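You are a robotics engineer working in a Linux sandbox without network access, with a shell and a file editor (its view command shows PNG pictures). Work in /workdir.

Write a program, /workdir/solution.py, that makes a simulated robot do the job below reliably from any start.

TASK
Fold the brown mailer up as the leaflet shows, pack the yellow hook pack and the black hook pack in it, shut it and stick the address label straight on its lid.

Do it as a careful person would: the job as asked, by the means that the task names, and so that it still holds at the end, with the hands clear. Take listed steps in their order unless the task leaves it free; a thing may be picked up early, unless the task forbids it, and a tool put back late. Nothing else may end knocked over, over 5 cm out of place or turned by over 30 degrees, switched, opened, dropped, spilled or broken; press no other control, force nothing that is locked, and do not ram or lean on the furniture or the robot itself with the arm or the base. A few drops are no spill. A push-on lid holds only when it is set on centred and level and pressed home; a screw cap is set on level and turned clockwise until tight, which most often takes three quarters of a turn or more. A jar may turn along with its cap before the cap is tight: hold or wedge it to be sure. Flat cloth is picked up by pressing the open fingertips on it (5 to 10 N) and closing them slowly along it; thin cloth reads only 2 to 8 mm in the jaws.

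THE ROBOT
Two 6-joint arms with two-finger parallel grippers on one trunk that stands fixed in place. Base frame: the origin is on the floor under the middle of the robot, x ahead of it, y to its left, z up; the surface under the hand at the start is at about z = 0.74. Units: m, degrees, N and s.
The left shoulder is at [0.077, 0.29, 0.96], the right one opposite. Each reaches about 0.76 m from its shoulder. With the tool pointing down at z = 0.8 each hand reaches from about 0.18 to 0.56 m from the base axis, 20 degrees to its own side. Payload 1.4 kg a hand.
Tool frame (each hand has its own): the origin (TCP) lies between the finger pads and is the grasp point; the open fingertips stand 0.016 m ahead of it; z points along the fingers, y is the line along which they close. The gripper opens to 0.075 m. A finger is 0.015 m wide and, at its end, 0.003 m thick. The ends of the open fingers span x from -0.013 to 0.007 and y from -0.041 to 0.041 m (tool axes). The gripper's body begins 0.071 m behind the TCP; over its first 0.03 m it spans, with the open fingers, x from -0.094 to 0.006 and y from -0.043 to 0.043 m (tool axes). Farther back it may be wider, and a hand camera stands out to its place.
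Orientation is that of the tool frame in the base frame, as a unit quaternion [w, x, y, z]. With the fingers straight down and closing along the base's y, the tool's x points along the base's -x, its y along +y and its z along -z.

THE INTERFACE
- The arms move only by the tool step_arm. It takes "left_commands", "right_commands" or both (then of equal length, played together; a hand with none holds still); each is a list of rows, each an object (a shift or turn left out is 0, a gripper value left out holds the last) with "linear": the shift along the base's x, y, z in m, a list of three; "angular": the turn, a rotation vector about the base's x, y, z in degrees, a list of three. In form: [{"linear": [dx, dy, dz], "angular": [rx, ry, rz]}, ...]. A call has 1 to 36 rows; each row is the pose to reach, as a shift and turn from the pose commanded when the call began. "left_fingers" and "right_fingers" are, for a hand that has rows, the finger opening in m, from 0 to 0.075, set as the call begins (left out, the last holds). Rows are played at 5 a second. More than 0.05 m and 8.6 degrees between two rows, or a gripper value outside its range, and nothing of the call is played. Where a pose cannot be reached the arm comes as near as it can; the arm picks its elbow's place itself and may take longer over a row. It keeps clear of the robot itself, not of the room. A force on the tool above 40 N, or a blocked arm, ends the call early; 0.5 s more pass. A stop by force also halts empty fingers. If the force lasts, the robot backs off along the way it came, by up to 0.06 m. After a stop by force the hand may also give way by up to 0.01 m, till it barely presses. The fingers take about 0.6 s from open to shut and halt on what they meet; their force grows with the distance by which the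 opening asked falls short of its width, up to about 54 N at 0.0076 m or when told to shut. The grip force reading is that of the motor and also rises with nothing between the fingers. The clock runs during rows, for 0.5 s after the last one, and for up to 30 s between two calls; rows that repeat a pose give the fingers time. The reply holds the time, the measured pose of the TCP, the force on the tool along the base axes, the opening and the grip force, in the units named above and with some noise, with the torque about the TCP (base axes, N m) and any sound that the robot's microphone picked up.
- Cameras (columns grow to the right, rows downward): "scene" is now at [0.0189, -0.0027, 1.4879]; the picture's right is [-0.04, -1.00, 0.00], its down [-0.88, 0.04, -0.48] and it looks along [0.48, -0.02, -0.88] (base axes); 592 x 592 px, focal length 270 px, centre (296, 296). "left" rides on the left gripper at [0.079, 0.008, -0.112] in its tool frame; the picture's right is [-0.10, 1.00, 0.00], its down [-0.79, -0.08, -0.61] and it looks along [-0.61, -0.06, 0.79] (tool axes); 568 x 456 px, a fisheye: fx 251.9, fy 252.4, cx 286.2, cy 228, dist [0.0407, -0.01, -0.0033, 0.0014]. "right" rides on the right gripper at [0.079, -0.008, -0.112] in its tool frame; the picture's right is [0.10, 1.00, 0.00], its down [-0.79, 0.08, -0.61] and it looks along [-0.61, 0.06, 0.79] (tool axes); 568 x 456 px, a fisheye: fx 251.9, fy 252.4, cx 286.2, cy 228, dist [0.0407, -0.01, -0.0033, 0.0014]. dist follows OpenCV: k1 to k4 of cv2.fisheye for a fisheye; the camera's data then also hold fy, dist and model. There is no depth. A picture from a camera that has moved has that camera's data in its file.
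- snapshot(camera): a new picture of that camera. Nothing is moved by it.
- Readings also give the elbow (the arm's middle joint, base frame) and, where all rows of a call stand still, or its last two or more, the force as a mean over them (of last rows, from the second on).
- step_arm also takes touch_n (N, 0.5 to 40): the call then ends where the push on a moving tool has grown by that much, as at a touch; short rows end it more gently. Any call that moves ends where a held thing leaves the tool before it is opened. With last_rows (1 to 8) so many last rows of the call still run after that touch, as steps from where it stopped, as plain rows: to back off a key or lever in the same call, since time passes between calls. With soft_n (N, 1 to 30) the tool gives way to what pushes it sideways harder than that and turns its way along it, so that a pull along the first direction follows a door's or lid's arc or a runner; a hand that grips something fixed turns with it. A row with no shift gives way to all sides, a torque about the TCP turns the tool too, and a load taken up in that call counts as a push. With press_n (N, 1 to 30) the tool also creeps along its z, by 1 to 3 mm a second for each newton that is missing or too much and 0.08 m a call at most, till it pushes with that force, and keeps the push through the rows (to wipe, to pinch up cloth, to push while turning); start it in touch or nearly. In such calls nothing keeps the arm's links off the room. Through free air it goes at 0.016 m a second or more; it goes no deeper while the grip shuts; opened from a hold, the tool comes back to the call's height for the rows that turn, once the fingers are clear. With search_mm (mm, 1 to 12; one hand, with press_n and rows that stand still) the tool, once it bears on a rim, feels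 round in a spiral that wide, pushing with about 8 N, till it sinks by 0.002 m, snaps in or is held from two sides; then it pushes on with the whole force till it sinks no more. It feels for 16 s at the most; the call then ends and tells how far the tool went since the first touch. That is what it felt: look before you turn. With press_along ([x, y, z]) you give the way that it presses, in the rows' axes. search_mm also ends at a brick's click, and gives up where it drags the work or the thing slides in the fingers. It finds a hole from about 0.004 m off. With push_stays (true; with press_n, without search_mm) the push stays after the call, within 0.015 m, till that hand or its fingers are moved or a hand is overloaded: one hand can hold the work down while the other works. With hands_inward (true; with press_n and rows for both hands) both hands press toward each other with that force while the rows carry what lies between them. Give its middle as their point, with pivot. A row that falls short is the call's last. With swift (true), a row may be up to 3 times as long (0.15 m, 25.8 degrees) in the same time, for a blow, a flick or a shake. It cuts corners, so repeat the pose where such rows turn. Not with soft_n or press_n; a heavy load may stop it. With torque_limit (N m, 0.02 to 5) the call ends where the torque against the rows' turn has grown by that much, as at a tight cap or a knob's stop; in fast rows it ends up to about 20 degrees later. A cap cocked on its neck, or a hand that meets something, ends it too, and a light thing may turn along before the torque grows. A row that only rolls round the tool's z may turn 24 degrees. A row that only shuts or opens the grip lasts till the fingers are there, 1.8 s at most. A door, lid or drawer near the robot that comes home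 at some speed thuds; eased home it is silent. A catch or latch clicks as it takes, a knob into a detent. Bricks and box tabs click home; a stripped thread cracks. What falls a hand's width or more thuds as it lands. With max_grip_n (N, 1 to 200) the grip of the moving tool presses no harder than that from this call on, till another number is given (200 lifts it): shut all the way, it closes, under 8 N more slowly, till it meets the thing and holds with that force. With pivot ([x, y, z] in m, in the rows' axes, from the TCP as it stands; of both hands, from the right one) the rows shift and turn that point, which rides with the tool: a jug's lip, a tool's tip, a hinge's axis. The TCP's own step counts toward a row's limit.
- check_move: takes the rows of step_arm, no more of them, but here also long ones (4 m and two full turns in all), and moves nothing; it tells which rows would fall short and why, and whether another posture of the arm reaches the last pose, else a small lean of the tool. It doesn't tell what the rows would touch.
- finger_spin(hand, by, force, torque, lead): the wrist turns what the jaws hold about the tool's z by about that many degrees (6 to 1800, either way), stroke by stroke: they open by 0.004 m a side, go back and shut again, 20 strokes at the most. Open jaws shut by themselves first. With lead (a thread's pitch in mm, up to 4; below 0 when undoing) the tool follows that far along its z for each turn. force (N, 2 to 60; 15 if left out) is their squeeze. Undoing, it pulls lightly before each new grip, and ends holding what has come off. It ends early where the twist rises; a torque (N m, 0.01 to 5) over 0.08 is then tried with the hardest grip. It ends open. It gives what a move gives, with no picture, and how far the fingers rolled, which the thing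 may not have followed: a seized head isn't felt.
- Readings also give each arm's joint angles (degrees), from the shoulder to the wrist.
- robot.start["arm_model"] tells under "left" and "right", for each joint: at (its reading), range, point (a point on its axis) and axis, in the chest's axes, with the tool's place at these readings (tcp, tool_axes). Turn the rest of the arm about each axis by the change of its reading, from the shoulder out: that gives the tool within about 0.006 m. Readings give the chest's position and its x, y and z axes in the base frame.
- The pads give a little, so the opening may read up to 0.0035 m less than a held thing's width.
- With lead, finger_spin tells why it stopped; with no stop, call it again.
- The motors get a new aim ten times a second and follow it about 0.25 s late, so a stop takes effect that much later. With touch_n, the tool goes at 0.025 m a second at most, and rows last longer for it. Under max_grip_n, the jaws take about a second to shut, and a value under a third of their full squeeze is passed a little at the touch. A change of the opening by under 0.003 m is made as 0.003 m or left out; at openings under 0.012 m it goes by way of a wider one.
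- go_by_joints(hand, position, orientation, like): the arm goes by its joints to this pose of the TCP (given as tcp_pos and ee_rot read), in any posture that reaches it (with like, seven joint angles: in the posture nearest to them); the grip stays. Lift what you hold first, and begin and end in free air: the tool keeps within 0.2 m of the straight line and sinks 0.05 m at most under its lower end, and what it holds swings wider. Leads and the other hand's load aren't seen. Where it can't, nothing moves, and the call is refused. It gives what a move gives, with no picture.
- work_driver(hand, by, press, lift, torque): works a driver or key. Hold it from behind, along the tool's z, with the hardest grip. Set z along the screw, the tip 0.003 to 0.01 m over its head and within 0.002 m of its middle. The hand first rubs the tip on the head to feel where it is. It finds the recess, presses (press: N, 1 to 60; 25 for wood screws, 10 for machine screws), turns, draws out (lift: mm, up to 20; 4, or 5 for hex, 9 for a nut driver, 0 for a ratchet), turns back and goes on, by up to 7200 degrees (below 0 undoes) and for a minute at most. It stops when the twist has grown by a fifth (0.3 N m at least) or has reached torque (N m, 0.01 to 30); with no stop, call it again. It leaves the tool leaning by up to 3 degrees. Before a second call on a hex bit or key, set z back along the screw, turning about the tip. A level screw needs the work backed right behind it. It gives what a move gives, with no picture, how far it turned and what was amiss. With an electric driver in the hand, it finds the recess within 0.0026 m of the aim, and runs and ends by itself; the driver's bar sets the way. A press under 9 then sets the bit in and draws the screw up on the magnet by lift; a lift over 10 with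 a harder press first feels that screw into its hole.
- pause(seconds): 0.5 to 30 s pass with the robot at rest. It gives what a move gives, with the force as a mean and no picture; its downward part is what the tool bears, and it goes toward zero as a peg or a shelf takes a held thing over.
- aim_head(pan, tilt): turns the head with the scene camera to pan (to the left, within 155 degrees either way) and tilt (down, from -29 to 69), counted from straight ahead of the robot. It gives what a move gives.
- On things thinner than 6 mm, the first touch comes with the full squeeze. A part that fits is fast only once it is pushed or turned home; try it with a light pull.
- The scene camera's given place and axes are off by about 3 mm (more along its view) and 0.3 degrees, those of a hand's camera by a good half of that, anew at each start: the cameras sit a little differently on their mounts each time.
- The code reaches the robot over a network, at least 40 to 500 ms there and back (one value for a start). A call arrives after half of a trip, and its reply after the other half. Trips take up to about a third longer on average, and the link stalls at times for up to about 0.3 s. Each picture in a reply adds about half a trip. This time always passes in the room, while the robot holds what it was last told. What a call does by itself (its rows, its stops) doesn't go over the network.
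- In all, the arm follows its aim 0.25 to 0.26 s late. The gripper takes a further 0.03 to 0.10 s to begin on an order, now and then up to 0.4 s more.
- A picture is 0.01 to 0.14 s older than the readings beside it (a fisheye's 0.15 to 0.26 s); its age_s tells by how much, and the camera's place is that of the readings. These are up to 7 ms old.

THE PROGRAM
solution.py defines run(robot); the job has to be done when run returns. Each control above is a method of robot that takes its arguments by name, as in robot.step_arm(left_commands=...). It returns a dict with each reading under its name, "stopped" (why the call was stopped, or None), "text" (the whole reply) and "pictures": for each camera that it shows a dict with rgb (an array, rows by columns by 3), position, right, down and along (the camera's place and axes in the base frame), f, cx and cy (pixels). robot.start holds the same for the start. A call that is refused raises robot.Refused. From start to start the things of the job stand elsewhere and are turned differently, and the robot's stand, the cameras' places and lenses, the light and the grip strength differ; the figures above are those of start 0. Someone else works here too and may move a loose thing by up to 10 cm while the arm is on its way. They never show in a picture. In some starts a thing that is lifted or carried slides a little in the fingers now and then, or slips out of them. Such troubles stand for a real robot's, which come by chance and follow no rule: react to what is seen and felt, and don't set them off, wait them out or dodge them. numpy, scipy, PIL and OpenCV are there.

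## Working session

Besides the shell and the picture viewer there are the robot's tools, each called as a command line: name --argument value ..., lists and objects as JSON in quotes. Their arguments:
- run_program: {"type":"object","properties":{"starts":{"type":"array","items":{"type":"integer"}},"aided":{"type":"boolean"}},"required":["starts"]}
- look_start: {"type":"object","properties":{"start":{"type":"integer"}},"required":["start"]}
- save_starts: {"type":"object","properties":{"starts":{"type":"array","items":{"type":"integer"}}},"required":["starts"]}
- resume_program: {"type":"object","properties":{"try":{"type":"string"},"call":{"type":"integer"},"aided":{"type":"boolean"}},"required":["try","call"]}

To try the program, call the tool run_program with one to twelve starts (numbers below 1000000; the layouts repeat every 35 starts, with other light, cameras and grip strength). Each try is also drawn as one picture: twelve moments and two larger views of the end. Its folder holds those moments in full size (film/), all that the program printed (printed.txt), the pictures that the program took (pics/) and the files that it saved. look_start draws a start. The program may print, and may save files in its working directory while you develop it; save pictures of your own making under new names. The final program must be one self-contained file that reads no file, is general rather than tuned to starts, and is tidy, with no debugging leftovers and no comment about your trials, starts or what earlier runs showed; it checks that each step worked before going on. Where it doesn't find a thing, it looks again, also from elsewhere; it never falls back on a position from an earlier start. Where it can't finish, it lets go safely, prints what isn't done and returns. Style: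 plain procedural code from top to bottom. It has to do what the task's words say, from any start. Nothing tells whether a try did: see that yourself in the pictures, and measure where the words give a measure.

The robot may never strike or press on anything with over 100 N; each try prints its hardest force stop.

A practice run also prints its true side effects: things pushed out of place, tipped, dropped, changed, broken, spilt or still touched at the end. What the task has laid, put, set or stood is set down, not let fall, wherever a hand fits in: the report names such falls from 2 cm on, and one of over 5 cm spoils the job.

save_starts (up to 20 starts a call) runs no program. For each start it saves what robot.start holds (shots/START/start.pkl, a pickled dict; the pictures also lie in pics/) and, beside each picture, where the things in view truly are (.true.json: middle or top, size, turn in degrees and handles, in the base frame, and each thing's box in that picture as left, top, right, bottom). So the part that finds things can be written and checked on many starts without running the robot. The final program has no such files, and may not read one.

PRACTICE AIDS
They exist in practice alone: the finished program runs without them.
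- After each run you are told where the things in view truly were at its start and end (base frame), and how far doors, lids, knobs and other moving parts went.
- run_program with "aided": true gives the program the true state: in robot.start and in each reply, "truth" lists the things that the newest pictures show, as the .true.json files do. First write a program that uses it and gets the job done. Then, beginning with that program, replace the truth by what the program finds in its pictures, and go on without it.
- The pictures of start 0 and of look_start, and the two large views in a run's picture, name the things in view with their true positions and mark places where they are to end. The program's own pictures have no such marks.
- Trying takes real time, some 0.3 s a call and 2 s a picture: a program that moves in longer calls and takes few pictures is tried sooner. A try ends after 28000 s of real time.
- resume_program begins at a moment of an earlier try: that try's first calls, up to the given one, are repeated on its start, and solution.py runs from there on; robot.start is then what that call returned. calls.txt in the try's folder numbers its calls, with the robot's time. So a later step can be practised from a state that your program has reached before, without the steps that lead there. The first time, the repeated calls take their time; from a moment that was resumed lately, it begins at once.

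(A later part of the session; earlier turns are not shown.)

```bash
cd /workdir && wc -l src/* && ls dev && cat dev/build.py && cat dev/lg.sh
```

```text
  176 src/a_base.py
  208 src/b_motion.py
  178 src/c_camera.py
   95 src/d_blank.py
  182 src/e_setup.py
   79 src/f_model.py
   90 src/g_things.py
  241 src/h_fold.py
  106 src/i_walls.py
   46 src/j_packs.py
   67 src/k_lid.py
   62 src/l_label.py
   77 src/m_job.py
 1607 total
att.py
build.py
cal0.pkl
cal7.pkl
cam.py
col.py
col2.py
dry.py
errmodel.py
fitcal.py
fric.py
harness.py
k0.py
k1.py
keys.py
lg.sh
lib.py
m.png
m0.png
m1.png
m2.png
plans.py
poses.pkl
rec.py
show.py
spheres.pkl
stiff.py
t_blank.py
t_body.py
t_c2.py
t_col.py
t_fork.py
t_leaf.py
t_low.py
t_low2.py
t_map.py
t_map2.py
t_map3.py
t_map4.py
t_map5.py
t_park.py
t_plan.py
t_plan2.py
t_tab.py
t_table.py
t_things.py
t_things2.py
t_track.py
t_wall.py
tab.py
x1.py
x10.py
x11.py
x12.py
x13.py
x14.py
x15.py
x16.py
x17.py
x18.py
x19.py
x2.py
x20.py
x3.py
x4.py
x5.py
x5_walls.py
x6.py
x7.py
x8.py
x9.py
x_body.py
x_cal.py
x_data.py
x_txt.py
import sys,glob,pickle,base64,zlib
# build.py [final] [ck=FILE] [until=STAGE] [tries=N] [x=dev/extra.py]
o=dict(a.split('=') if '=' in a else (a,1) for a in sys.argv[1:])
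src=''.join(open(f).read() for f in sorted(glob.glob('/workdir/src/[a-y]_*.py')))
if 'final' not in o:
    st=''
    if 'ck' in o:
        f,=glob.glob(o['ck']); raw=open(f,'rb').read(); st=base64.b64encode(zlib.compress(raw)).decode(); print('resume at call',*pickle.loads(raw)[:2])
    src+=open('/workdir/dev/harness.py').read()+f"\n_STATE={st!r}\n_UNTIL={o.get('until')!r}\n_TRIES={int(o.get('tries',9))}\n"+(open(o['x']).read() if 'x' in o else '')
open('/workdir/solution.py','w').write(src); compile(src,'s','exec')
#!/bin/bash
# lg.sh RUN FROM [N] : log lines from the first match of FROM
sed -n "/$2/,\$p" /workdir/runs/$1/log.txt | grep -v "PIC\|calibrate_arm\|park\|step_aside\|let_go" | sed 's/fold_[a-z_]*>//; s/; the commanded pose.*//' | head -${3:-40} | cut -c1-${4:-210}
```

```bash
cd /workdir && cat src/a_base.py src/b_motion.py
```

```text
import math
import re

import cv2
import numpy as np
from scipy.optimize import least_squares, minimize
from scipy.spatial.transform import Rotation

HANDS = ("left", "right")
SIDE = {"left": 1.0, "right": -1.0}
TABLE = 0.74
S = {}


class Failed(Exception):
    """A step that could not be done."""


def require(condition, trouble):
    if not condition:
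        raise Failed(trouble)


def other(hand):
    return "left" if hand == "right" else "right"


# ---------------------------------------------------------------- poses

def vec(*a):
    return np.array(a, float)


def unit(v):
    return np.asarray(v, float) / np.linalg.norm(v)


def turn(rotvec_deg):
    return cv2.Rodrigues(np.radians(np.array(rotvec_deg, float)))[0]


def rx(a):
    c, s = math.cos(math.radians(a)), math.sin(math.radians(a))
    return np.array([[1, 0, 0], [0, c, -s], [0, s, c]])


def ry(a):
    c, s = math.cos(math.radians(a)), math.sin(math.radians(a))
    return np.array([[c, 0, s], [0, 1, 0], [-s, 0, c]])


def rz(a):
    c, s = math.cos(math.radians(a)), math.sin(math.radians(a))
    return np.array([[c, -s, 0], [s, c, 0], [0, 0, 1]])


def rotvec(R):
    return Rotation.from_matrix(R).as_rotvec(degrees=True)


def pose(R=np.eye(3), p=(0, 0, 0)):
    T = np.eye(4)
    T[:3, :3], T[:3, 3] = R, p
    return T


def inv(T):
    return pose(T[:3, :3].T, -T[:3, :3].T @ T[:3, 3])


def apply(T, points):
    return np.asarray(points, float) @ T[:3, :3].T + T[:3, 3]


def shifted(T, d):
    return pose(T[:3, :3], T[:3, 3] + d)


def raised(T, height):
    return shifted(T, (0, 0, height))


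def backed(T, length):
    return shifted(T, -length * T[:3, 2])


def nudged(T, x):
    """A pose on the table, moved by x: millimetres along its x and y, and degrees about its z."""
    return T @ pose(rz(x[2]), (x[0] / 1000, x[1] / 1000, 0))


def on_table(x, y, yaw):
    return pose(rz(yaw), (x, y, TABLE))


def yaw_of(T):
    return np.degrees(np.arctan2(T[1, 0], T[0, 0]))


def distance(A, B):
    return np.linalg.norm(A[:3, 3] - B[:3, 3])


def angle_between(A, B):
    return np.linalg.norm(rotvec(B[:3, :3] @ A[:3, :3].T))


def between(A, B, f):
    return pose(turn(f * rotvec(B[:3, :3] @ A[:3, :3].T)) @ A[:3, :3], A[:3, 3] + f * (B[:3, 3] - A[:3, 3]))


def facing(pointing, side):
    """The rotation with its z along pointing and its x toward side."""
    z = unit(pointing)
    x = unit(np.asarray(side, float) - z * (z @ np.asarray(side, float)))
    return np.stack([x, np.cross(z, x), z], 1)


DOWN = ry(180)

# ---------------------------------------------------------------- the arms' geometry

LIMITS = np.array([[-148, 173], [-88, 118], [2, 175], [-88, 88], [2, 178], [-118, 118]], float)
UPPER, FORE, FORE_BEND = 0.264, np.hypot(0.245, 0.06), np.degrees(np.arctan2(0.06, 0.245))
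WRIST = 0.074
WRIST_TO_TCP = vec(0.044, 0, 0.1663)


def arm_frames(hand, q):
    """Frames of the upper arm, forearm, wrist link, wrist centre and tool at the joint angles q."""
    s = SIDE[hand]
    shoulder = pose(rz(-s * q[0]), (0.06, 0.3 * s, 0.96)) @ pose(ry(q[1]), (0.02, 0, 0))
    elbow = shoulder @ pose(ry(q[2] - 90), (0, 0, UPPER))
    link = elbow @ pose(ry(q[3] - 90), (0.245, 0, 0.06))
    wrist = link @ pose(rx(s * (q[4] - 90)), (0, 0, -WRIST))
    tool = wrist @ pose(rz(s * q[5]) @ DOWN) @ pose(p=WRIST_TO_TCP)
    return shoulder, elbow, link, wrist, tool


def joints_for(hand, T):
    """Joint angles for a tool pose, and how far (degrees) they keep from their limits; below 0: out of reach."""
    s = SIDE[hand]
    centre = T[:3, 3] - T[:3, :3] @ WRIST_TO_TCP - vec(0.06, 0.3 * s, 0.96)
    heading = np.degrees(np.arctan2(centre[1], centre[0]))
    R = rz(-heading) @ T[:3, :3] @ DOWN.T
    pitch = np.degrees(np.arctan2(R[0, 2], R[2, 2]))
    lean = np.degrees(np.arcsin(np.clip(-R[1, 2], -1, 1)))
    roll = np.degrees(np.arctan2(R[1, 0], R[1, 1]))
    x = np.hypot(centre[0], centre[1]) - 0.02 + WRIST * np.sin(np.radians(pitch))
    z = centre[2] + WRIST * np.cos(np.radians(pitch))
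    cosine = (x * x + z * z - UPPER ** 2 - FORE ** 2) / (2 * UPPER * FORE)
    bend = np.arccos(np.clip(cosine, -1, 1))
    q2 = np.degrees(np.arctan2(x, z) - np.arctan2(FORE * np.sin(bend), UPPER + FORE * np.cos(bend)))
    q3 = np.degrees(bend) + FORE_BEND
    q = vec(-s * heading, q2, q3, pitch + 180 - q2 - q3, 90 + s * lean, s * roll)
    margin = min(np.min(q - LIMITS[:, 0]), np.min(LIMITS[:, 1] - q), np.degrees(bend) - 12 - 100 * max(0, cosine - 1))
    return q, margin


def arm_balls(hand, q):
    """Centres and radii of balls that enclose an arm and its hand."""
    shoulder, elbow, link, wrist, tool = arm_frames(hand, q)
    upper = [apply(shoulder, (0, 0, z)) for z in (0, 0.07, 0.13, 0.2, UPPER)]
    fore = [apply(elbow, (x, 0, 0.06)) for x in (0.06, 0.11, 0.16, 0.2, 0.245)]
    housing = apply(link, [(0, 0, 0), (0, 0, -WRIST), (0.055, 0, -WRIST), (0.055, 0, -0.03)])
    gripper = apply(tool, [(-0.044, 0, -0.125), (-0.044, 0, -0.085), (0.08, 0, -0.112), (0.035, 0, -0.12), (-0.04, 0, -0.04), (0, 0, -0.01)])
    return np.vstack(upper + fore + [housing, gripper]), np.r_[[0.06] * 5, [0.05] * 5, [0.04] * 4, 0.06, 0.06, 0.03, 0.03, 0.05, 0.04]


def read_pose(reply, hand):
    return pose(Rotation.from_quat(np.roll(reply[hand + "_ee_rot"], -1)).as_matrix(), reply[hand + "_tcp_pos"])


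def read_joints(reply, hand):
    return np.delete(np.array(reply[hand + "_joint angles"], float), 2)


# ---------------------------------------------------------------- moving

FRICTION = vec(0.2, 0.68, 0.38, 0.33, 0.34, 0.36)
STIFFNESS = np.radians([80, 80, 80, 10, 10, 10]) / 1.17
TIP = vec(0.0015, 0, 0.016)
PLATE = (0.162, 0.856)


def small(x):
    return pose(turn(x[:3]), np.asarray(x[3:6]) / 1000)


def true_pose(hand, q, error=None):
    """Where the tool really is at the read joint angles q, by the arm's calibration."""
    x = S["error"][hand] if error is None else error
    foot = pose(p=(0.06, 0.3 * SIDE[hand], 0.96))
    sag = np.zeros(6)
    frames = arm_frames(hand, q)
    weight = np.cross(frames[3][:3, 2], [0, 0, 1])
    sag[3], sag[4] = x[18] * weight @ frames[2][:3, 1], x[19] * SIDE[hand] * weight @ frames[2][:3, 0]
    return foot @ small(x[6:12]) @ inv(foot) @ arm_frames(hand, q + x[:6] + sag)[4] @ small(x[12:18])


def motor_joints(hand, T):
    """The joint readings at which the tool really is at T, and their margin to the limits."""
    M = T
    for _ in range(3):
        q, margin = joints_for(hand, M)
        now = true_pose(hand, q)
        M = arm_frames(hand, q)[4]
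        M = pose(T[:3, :3] @ now[:3, :3].T @ M[:3, :3], M[:3, 3] + T[:3, 3] - now[:3, 3])
    return joints_for(hand, M)


def wind_up(hand, q, force):
    """How far (degrees) the soft joints must be aimed past q for the fingertips to push with this force."""
    if not np.any(force):
        return np.zeros(6)
    tips = [apply(arm_frames(hand, q + step)[4], TIP) for step in np.vstack([np.zeros(6), 0.01 * np.eye(6)])]
    return (tips[1:] - tips[0]) @ force / np.radians(0.01) / STIFFNESS


def tool(hand):
    """The tool's pose. A part of the joints' give under a push does not show in their readings."""
    q = joints_for(hand, read_pose(S["reply"], hand))[0]
    return true_pose(hand, q - 0.145 * wind_up(hand, q, S["push"][hand]))


def opening(hand):
    return S["reply"][hand + "_gripper_width"]


def begin(robot):
    S.update(robot=robot, reply=robot.start, clicks=0, error={h: np.zeros(20) for h in HANDS}, sights={h: [] for h in HANDS})
    S["command"], S["obstacles"] = {h: read_pose(robot.start, h) for h in HANDS}, np.zeros((0, 3))
    S["aim"] = dict(S["command"])
    S["lag"], S["doubt"] = {h: np.zeros(6) for h in HANDS}, dict.fromkeys(HANDS, 0)
    S["push"] = {h: np.zeros(3) for h in HANDS}
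    S["gain"], S["head error"] = {c: np.ones(3, np.float32) for c in robot.start["pictures"]}, np.eye(4)
    S["mount"] = {h: inv(S["command"][h]) @ camera_pose(robot.start["pictures"][h]) for h in HANDS}


def play(commands, **options):
    """Sends motor poses, row by row, and keeps track of what is commanded. A call is taken up again where it ended
    only because card came free of both fingers, or because a row fell a little short."""
    while all(commands.values()):
        commands = thin_out(commands)
        rows = {hand + "_commands": [{"linear": (T[:3, 3] - S["command"][hand][:3, 3]).tolist(),
                                      "angular": rotvec(T[:3, :3] @ S["command"][hand][:3, :3].T).tolist()} for T in poses[:36]]
                for hand, poses in commands.items()}
        reply = S["reply"] = S["robot"].step_arm(**rows, **options)
        S["clicks"] += reply["text"].count("click")
        stopped, short = reply["stopped"], re.search(r"(left|right) hand out of reach.*?row (\d+).*?short by ([\d.]+)", reply["text"])
        came_free = re.search(r"row (\d+).*held thing", stopped or "")
        played = int(came_free[1]) - 1 if came_free else int(short[2]) if short else 36
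        for hand, poses in commands.items():
            S["command"][hand] = read_pose(reply, hand) if stopped else poses[:played][-1]
        if short and not stopped:
            S["doubt"][short[1]] += float(short[3]) + 0.0005
        if (stopped and not came_free) or (short and S["doubt"][short[1]] > 0.015):
            for hand in commands:
                S["aim"][hand], S["lag"][hand], S["push"][hand] = tool(hand), np.zeros(6), np.zeros(3)
            raise Failed(f"a move was cut short: {stopped or 'the pose is out of reach'}")
        commands = {hand: poses[played:] for hand, poses in commands.items()}


def renew_command(hand):
    """After rows that fell short the robot's commanded pose is not known exactly: sets it anew, in free air."""
    if S["doubt"][hand]:
        T = S["command"][hand]
        S["reply"] = S["robot"].go_by_joints(
            hand=hand, position=T[:3, 3].tolist(), orientation=np.roll(Rotation.from_matrix(T[:3, :3]).as_quat(), 1).tolist(),
            like=S["reply"][hand + "_joint angles"])
        S["doubt"][hand] = 0


def move(paths, speed=0.15, fingers=None, rest=0, **options):
    """Moves one or both tools in step through their ways: lists of poses, or of (pose, force to push with)."""
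    ways = {}
    for hand, path in paths.items():
        steps = [step if isinstance(step, tuple) else (step, np.zeros(3)) for step in (path if isinstance(path, list) else [path])]
        ways[hand] = [(S["aim"][hand], S["push"][hand])] + [(T, np.asarray(force, float)) for T, force in steps]
    legs = max(len(way) for way in ways.values())
    ways = {h: way + [way[-1]] * (legs - len(way)) for h, way in ways.items()}
    spin = min(36, 15 + 200 * speed)
    times = [0]
    for i in range(legs - 1):
        times.append(times[-1] + 1e-4 + max(max(
            distance(way[i][0], way[i + 1][0]) / speed, angle_between(way[i][0], way[i + 1][0]) / spin,
            np.linalg.norm((way[i + 1][1] - way[i][1]) * [3, 3, 1]) / 20) for way in ways.values()))
    marks = [0]
    for b in times[1:]:
        if b - marks[-1] >= 0.15 or b == times[-1]:
            marks += list(np.linspace(marks[-1], b, 1 + int(np.ceil((b - marks[-1]) / 0.2)))[1:])
    rows = {h: [] for h in ways}
    for hand, way in ways.items():
        before = motor_joints(hand, way[0][0])[0]
        for f in np.interp(marks[1:], times, range(legs)):
            i = min(int(f), legs - 2)
            (A, a), (B, b) = way[i:i + 2]
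            q, margin = motor_joints(hand, between(A, B, f - i))
            require(margin > -8, f"the {hand} arm cannot reach its pose")
            S["lag"][hand] = np.clip(S["lag"][hand] + 4 * (q - before), -FRICTION, FRICTION)
            before = q
            q = q + S["lag"][hand] + wind_up(hand, q, a + (f - i) * (b - a))
            rows[hand].append(arm_frames(hand, np.clip(q, LIMITS[:, 0] + 1, LIMITS[:, 1] - 1))[4])
        rows[hand] += [rows[hand][-1]] * rest
    for hand, way in ways.items():
        S["aim"][hand], S["push"][hand] = way[-1]
    play(rows, **{h + "_fingers": w for h, w in (fingers or {}).items()}, **options)


def swing(hand, A, B):
    """A way from pose A to pose B through free air that the joints can follow: a list of poses."""
    straight = [between(A, B, f) for f in np.linspace(0, 1, 9)[1:]]
    a, b = motor_joints(hand, A)[0], motor_joints(hand, B)[0]
    if all(motor_joints(hand, T)[1] > 0 for T in straight[:-1]) and abs(a[5] - b[5]) < 150:
        return straight
    way = [true_pose(hand, a + f * (b - a)) for f in np.linspace(0, 1, 9)[1:-1]]
    return [shifted(T, [0, 0, max(0, U[2, 3] - T[2, 3])]) for T, U in zip(way, straight)] + [B]


def thin_out(rows):
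    """Puts in rows where a step would be longer than the robot takes."""
    out = {h: [S["command"][h]] for h in rows}
    for i in range(len(next(iter(rows.values())))):
        n = 1 + int(max(max(distance(r[i], out[h][-1]) / 0.048, angle_between(r[i], out[h][-1]) / 8.4) for h, r in rows.items()))
        for h, r in rows.items():
            out[h] += [between(out[h][-1], r[i], k / n) for k in range(1, n + 1)]
    return {h: r[1:] for h, r in out.items()}


def settle(*hands, within=0.001):
    """Takes out what friction has left between aim and place."""
    for _ in range(2):
        rows = {}
        for hand in hands:
            if distance(tool(hand), S["aim"][hand]) > within:
                aim = motor_joints(hand, S["aim"][hand])[0]
                now = joints_for(hand, read_pose(S["reply"], hand))[0]
                lead = joints_for(hand, S["command"][hand])[0] - now
                off = aim - now
                lead = np.where(np.abs(off) < 0.08, lead, np.where(lead * off > 0, lead, 0.7 * FRICTION * np.sign(off)))
                S["lag"][hand] = np.clip(lead, -1.6 * FRICTION, 1.6 * FRICTION)
                q = np.clip(aim + S["lag"][hand], LIMITS[:, 0] + 1, LIMITS[:, 1] - 1)
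                rows[hand] = [arm_frames(hand, q)[4]] * 2
        if not rows:
            return
        play(rows)


def grip(widths, rows=4, **options):
    play({h: [S["command"][h]] * rows for h in widths}, **{h + "_fingers": w for h, w in widths.items()}, **options)


def hand_pose(tip, pointing=(0, 0, -1), camera_side=(-1, 0, 0), point=TIP):
    """The tool pose that puts a point of the tool at tip, fingers along pointing, hand camera to camera_side."""
    R = facing(pointing, camera_side)
    return pose(R, np.asarray(tip, float) - R @ point)


def go(hand, T, width=None):
    """Takes a hand through free air to a pose."""
    move({hand: swing(hand, S["aim"][hand], T)}, speed=0.22, fingers=None if width is None else {hand: width})


def at_least(T, height):
    """The pose, raised if need be till the fingertips are this high above the table."""
    return raised(T, max(0, TABLE + height - apply(T, TIP)[2]))


def hop(hand, T, over=0.085, width=None):
    """Takes a hand to a pose by way of a height above the table."""
    start = at_least(S["aim"][hand], over)
    move({hand: [start] + swing(hand, start, at_least(T, over)) + [T]}, speed=0.22, fingers=None if width is None else {hand: width})


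def park(*hands):
    """Raises the hands out of the scene camera's view of the table."""
    ways = {}
    for hand in hands:
        s = SIDE[hand]
        turned = pose(rz(s * max(0, 1.3 * s * yaw_of(S["table"]))), (0.06, s * 0.3, 0))
        ways[hand] = swing(hand, S["aim"][hand], turned @ pose(ry(-55) @ DOWN, (0.24, s * 0.02, 1.19)))
    move(ways, speed=0.22)
    for hand in hands:
        renew_command(hand)
```

```bash
cd /workdir && cat src/c_camera.py src/d_blank.py
```

```text
# ---------------------------------------------------------------- cameras

def camera_pose(picture):
    u, _, vt = np.linalg.svd(np.stack([picture["right"], picture["down"], picture["along"]], 1))
    return pose(u @ vt, picture["position"])


def developed(raw, camera):
    """A picture with the camera's calibrated pose under "pose" and its colours, freed of their cast, under "colour"."""
    picture = dict(raw, pose=camera_pose(raw))
    if camera == "scene":
        picture["pose"] = picture["pose"] @ S["head error"]
    else:
        picture["joints"] = joints_for(camera, picture["pose"] @ inv(S["mount"][camera]))[0]
        picture["pose"] = true_pose(camera, picture["joints"]) @ S["mount"][camera]
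    picture["colour"] = cv2.GaussianBlur(raw["rgb"].astype(np.float32), (0, 0), 0.7) * S["gain"][camera]
    return picture


def look(camera):
    return developed(S["robot"].snapshot(camera=camera)["pictures"][camera], camera)


def without_arms(picture, reply):
    """The scene picture with the robot's arms blacked out."""
    colour = picture["colour"].copy()
    for hand in HANDS:
        for centre, radius in zip(*arm_balls(hand, read_joints(reply, hand))):
            depth = apply(inv(picture["pose"]), centre)[2]
            if depth > 0.1:
                cv2.circle(colour, [int(c) for c in project(picture, centre)], int(1.15 * radius * picture["f"] / depth), 0, -1)
    return dict(picture, colour=colour)


def is_seen(rgb):
    return cv2.erode((rgb.sum(-1) > 1).astype(np.float32), np.ones((5, 5)))


def project(picture, points, camera=None):
    c = apply(inv(picture["pose"] if camera is None else camera), points)
    if "dist" not in picture:
        return c[..., :2] / np.maximum(c[..., 2:], 1e-3) * picture["f"] + [picture["cx"], picture["cy"]]
    r = np.hypot(c[..., 0], c[..., 1]) + 1e-12
    angle = np.arctan2(r, c[..., 2])
    scale = angle * np.polyval(list(picture["dist"][::-1]) + [1], angle * angle) / r
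    return c[..., :2] * scale[..., None] * [picture["f"], picture["fy"]] + [picture["cx"], picture["cy"]]


def sample(image, uv):
    uv = np.asarray(uv, np.float32)
    return cv2.remap(image, uv[..., 0], uv[..., 1], cv2.INTER_LINEAR)


def plan_view(picture, frame, xs, ys):
    """The picture as seen square onto the plane z = 0 of a frame; rows run along xs, columns along ys."""
    grid = np.stack(np.broadcast_arrays(xs[:, None], ys[None, :], 0.0), -1)
    return sample(picture["colour"], project(picture, apply(frame, grid)))


def redness(rgb):
    """Above 0 on card, well below 0 on the table top, about 0 on the robot."""
    return (rgb[..., 0] - rgb[..., 1]) / (rgb.sum(-1) + 30)


def warmth(rgb):
    return (rgb[..., 0] - rgb[..., 2]) / (rgb.sum(-1) + 30)


def ramp(value, start, end):
    return np.clip((value - start) / (end - start), 0, 1)


def is_table(rgb):
    return np.minimum(ramp(redness(rgb), -0.025, -0.065), ramp(warmth(rgb), -0.01, -0.05))


def is_yellow(rgb):
    return ramp((np.minimum(rgb[..., 0], rgb[..., 1]) - rgb[..., 2]) / (rgb.sum(-1) + 30), 0.135, 0.175)


def is_card(rgb):
    return ramp(warmth(rgb), 0.025, 0.065) * (1 - is_yellow(rgb))


def card_vote(rgb):
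    return is_card(rgb) - 0.85 * is_table(rgb) - 0.15 * (1 - is_card(rgb))


def balance_scene_camera():
    """Finds the scene camera's colour cast from the robot's grey base plate."""
    plate = plan_view(look("scene"), pose(p=(0, 0, PLATE[1])), np.linspace(0.06, 0.14, 9), np.linspace(-0.2, 0.2, 41))
    grey = np.mean(plate[plate.sum(-1) < 1.2 * np.median(plate.sum(-1))], 0)
    gain = S["gain"]["scene"] / grey
    S["gain"]["scene"] = gain / gain.mean()


def table_colour(picture):
    """The colour of the table top around the blank."""
    rgb = plan_view(picture, S["box"], np.arange(-0.1, 0.28, 0.005), np.arange(-0.22, 0.22, 0.005))
    top = rgb[(redness(rgb) < -0.06) & (warmth(rgb) < -0.03)]
    require(len(top) > 100, "the table top is not in sight")
    return np.median(top, 0)


def balance_hand_camera(hand):
    """Makes a hand's camera see the table top in the colour that the scene camera sees."""
    gain = S["gain"][hand] * S["table colour"] / table_colour(look(hand))
    S["gain"][hand] = gain / gain.mean()


# ---------------------------------------------------------------- finding shapes in pictures

def search_outline(picture, vote_of, outline, height, yaws, cell):
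    """Seeks a flat shape that lies at a height above the table. Gives its pose and how well it fits, up to 1."""
    xs, ys = [np.arange(-size - 0.02, size + 0.02, cell) for size in S["table size"]]
    rgb = plan_view(picture, raised(S["table"], height), xs, ys)
    half = int(np.linalg.norm(outline, axis=1).max() / cell) + 5
    vote = np.pad(vote_of(rgb) * is_seen(rgb), half).astype(np.float32)
    best, best_pose = -np.inf, None
    for yaw in yaws:
        shape = np.zeros((2 * half + 1, 2 * half + 1), np.uint8)
        corners = (outline @ rz(yaw)[:2, :2].T)[:, ::-1] / cell + half
        cv2.fillPoly(shape, [np.round(corners * 16).astype(np.int32)], 1, shift=4)
        rim = cv2.dilate(shape, np.ones((9, 9), np.uint8)) - shape
        weights = (shape / shape.sum() - rim / rim.sum()).astype(np.float32) / 2
        _, score, _, (j, i) = cv2.minMaxLoc(cv2.matchTemplate(vote, weights, cv2.TM_CCORR))
        if score > best:
            best, best_pose = score, S["table"] @ pose(rz(yaw), (xs[i], ys[j], 0))
    return best_pose, best


def gaze(picture, centre, radius, size=400):
    """The part of a picture around a point, as a pinhole camera sees it, and the function that projects into it."""
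    eye = picture["pose"][:3, 3]
    frame = pose(facing(centre - eye, picture["pose"][:3, 0]), eye)
    f = size / 2 * max(0.7, np.linalg.norm(centre - eye) / radius)
    steps = (np.arange(size) - size / 2) / f
    rays = np.stack(np.broadcast_arrays(steps[None, :], steps[:, None], 1.0), -1)

    def pixels(points):
        c = (points - eye) @ frame[:3, :3]
        return c[:, :2] / np.maximum(c[:, 2:], 0.01) * f + size / 2

    return sample(picture["colour"], project(picture, apply(frame, rays))), pixels


def silhouette(solids, pixels, shape):
    mask = np.zeros(shape, np.uint8)
    for corners in solids:
        cv2.fillConvexPoly(mask, cv2.convexHull(np.round(pixels(corners) * 16).astype(np.int32)), 1, shift=4)
    return mask


def fit_solids(pictures, vote_of, centre, radius, solids_of, spread):
    """Finds the numbers x, each about within its spread, at which the convex solids solids_of(x) cover most votes.
    Also gives how well they then agree with the pictures, from -1 to 1."""
    views = [((vote_of(rgb) * is_seen(rgb)).astype(np.float32), pixels) for rgb, pixels in (gaze(p, centre, radius) for p in pictures)]

    def loss(y):
        solids, total = solids_of(y * spread), 4 * y @ y
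        for vote, pixels in views:
            mask = silhouette(solids, pixels, vote.shape)
            total -= cv2.mean(vote, mask)[0] * cv2.countNonZero(mask)
        return total

    y = np.zeros(len(spread))
    for step in (1, -0.6, 0.25):
        y = minimize(loss, y, method="Nelder-Mead", options=dict(
            initial_simplex=y + step * np.vstack([0 * y, np.eye(len(y))]), xatol=0.02, fatol=3, maxfev=60 * len(y))).x
    agreement = []
    for vote, pixels in views:
        mask = silhouette(solids_of(y * spread), pixels, vote.shape)
        inner, outer = cv2.erode(mask, np.ones((15, 15))), cv2.dilate(mask, np.ones((15, 15)))
        clear = np.where(np.abs(vote) > 0.5, np.sign(vote), 0) * (outer - inner) * (2.0 * mask - 1)
        agreement.append(clear.sum() / (np.abs(clear).sum() + 50))
    return y * spread, np.mean(agreement)

# ---------------------------------------------------------------- the flat blank
# The mailer's frame: origin under the middle of its floor, x toward the lid, y to the left, z up.

CARD = 0.003
HALF_OUTLINE = np.array([
    (-117.5, 12), (-117.5, 85), (-116, 85), (-116, 116), (-101, 138), (-63, 138), (-57.5, 138), (-57.5, 149),
    (-52.5, 149), (-49.5, 216), (49.5, 216), (52.5, 149), (57.5, 149), (57.5, 138), (63, 138), (101, 138),
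    (116, 116), (116, 85), (119, 83), (130, 102), (145, 114), (168, 128), (201, 128), (219.5, 78), (227.5, 73),
    (267, 73), (278, 69), (282, 58), (282, 0)]) / 1000
OUTLINE = np.vstack([HALF_OUTLINE, HALF_OUTLINE[::-1] * [1, -1]])


def edge_points(polygon, step=0.004):
    """Points along the long sides of a clockwise polygon, with their outward normals."""
    points, normals = [], []
    for a, b in zip(polygon, np.roll(polygon, -1, 0)):
        length = np.linalg.norm(b - a)
        for t in np.arange(0.004, length - 0.003, step) if length > 0.012 else []:
            points.append([*(a + (b - a) * t / length), CARD])
            normals.append([(a[1] - b[1]) / length, (b[0] - a[0]) / length, 0])
    return np.array(points), np.array(normals)


def find_edges(picture, camera, points, normals, reach):
    """Seeks the step from card to table across each point; gives which were found, where, and the normals."""
    uv = project(picture, points, camera)
    along = project(picture, points + 1e-4 * np.cross(normals, [0, 0, 1]), camera) - uv
    across = np.c_[-along[:, 1], along[:, 0]] / np.linalg.norm(along, axis=1, keepdims=True)
    across *= np.sign(np.sum(across * (project(picture, points + 1e-4 * normals, camera) - uv), 1))[:, None]
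    steps = np.arange(-reach - 6, reach + 6.1, 0.5)
    line = sample(picture["colour"], uv[:, None] + steps[None, :, None] * across[:, None])
    red = redness(line)
    fall = (line[:, 10:-14, 0] - line[:, 14:-10, 0]) * ((red[:, 4:-20] > 0.02) & (red[:, 24:] < -0.05))
    i, k = np.arange(len(uv)), np.clip(fall.argmax(1), 1, fall.shape[1] - 2)
    a, b, c = fall[i, k - 1], fall[i, k], fall[i, k + 1]
    found = (b > 8) & (a > 0) & (c > 0) & (b >= a) & (b >= c)
    t = steps[12 + k] + 0.25 * (a - c) / np.minimum(a - 2 * b + c, -1e-6)
    return found, uv + t[:, None] * across, across


def fit_outline(picture, camera_of, count, reaches, stiffness):
    """Fits count numbers, which give the camera's pose in the mailer's frame, to the blank's outline."""
    points, normals = edge_points(OUTLINE)
    x = np.zeros(count)
    for reach in reaches:
        found, at, across = find_edges(picture, camera_of(x), points, normals, reach)
        if found.sum() < 40:
            return x, 0
        start = x
        fit = least_squares(lambda y: np.r_[
            np.sum((project(picture, points[found], camera_of(y)) - at[found]) * across[found], 1),
            (y - start) * (0.5 if reach > 15 else 0.02), y * stiffness], x, loss="cauchy", f_scale=reach / 4)
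        x = fit.x
    return x, int(np.sum(np.abs(fit.fun[:found.sum()]) < 1))


def find_blank(picture):
    """The pose of the flat blank in a scene picture, or None."""
    rough, _ = search_outline(picture, card_vote, OUTLINE, CARD, range(-180, 180, 3), 0.006)
    x, hits = fit_outline(picture, lambda x: inv(nudged(rough, x)) @ picture["pose"], 3, (6, 4, 3, 2), 0)
    return nudged(rough, x) if hits > 120 else None


def calibrate_head(picture, blank):
    """Corrects the scene camera's pose so that the blank has its true size and shape on the table."""
    x, hits = fit_outline(picture, lambda x: inv(blank) @ picture["pose"] @ small(x), 6, (3, 2, 2),
                          vec(2, 2, 2, 0.2, 0.2, 0.1))
    if hits > 120:
        S["head error"] = S["head error"] @ small(x)


def sight_blank(hand, blank):
    """Measures the tool's true pose from a picture of the blank and adds it to the arm's calibration."""
    picture = look(hand)
    guess = inv(blank) @ picture["pose"]
    camera_of = lambda x: pose(turn(x[:3]) @ guess[:3, :3], guess[:3, 3] + x[3:] / 1000)
    sights = S["sights"][hand]
    x, hits = fit_outline(picture, camera_of, 6, (60, 40, 30, 20, 12, 6, 4, 3)[3 * (len(sights) > 1):], 0)
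    if hits < 70:
        return
    sights.append((picture["joints"], blank @ camera_of(x) @ inv(S["mount"][hand])))
    spread = vec(1, 1.5, 1.5, 5, 4, 3, 0.7, 0.7, 0.7, 12, 8, 4, 0.4, 0.4, 0.7, 2.5, 2.5, 2.5, 0.6, 0.6)
    usual = np.r_[np.zeros(18), 0.6, 0.6]

    def misfit(error):
        out = [(error - usual) / spread]
        for q, seen in sights:
            T = true_pose(hand, q, error)
            out += [rotvec(T[:3, :3] @ seen[:3, :3].T) / 0.35, (T[:3, 3] - seen[:3, 3]) / 0.001]
        return np.concatenate(out)

    S["error"][hand] = least_squares(misfit, S["error"][hand], loss="soft_l1", f_scale=2, max_nfev=8).x
    S["aim"][hand] = tool(hand)
```

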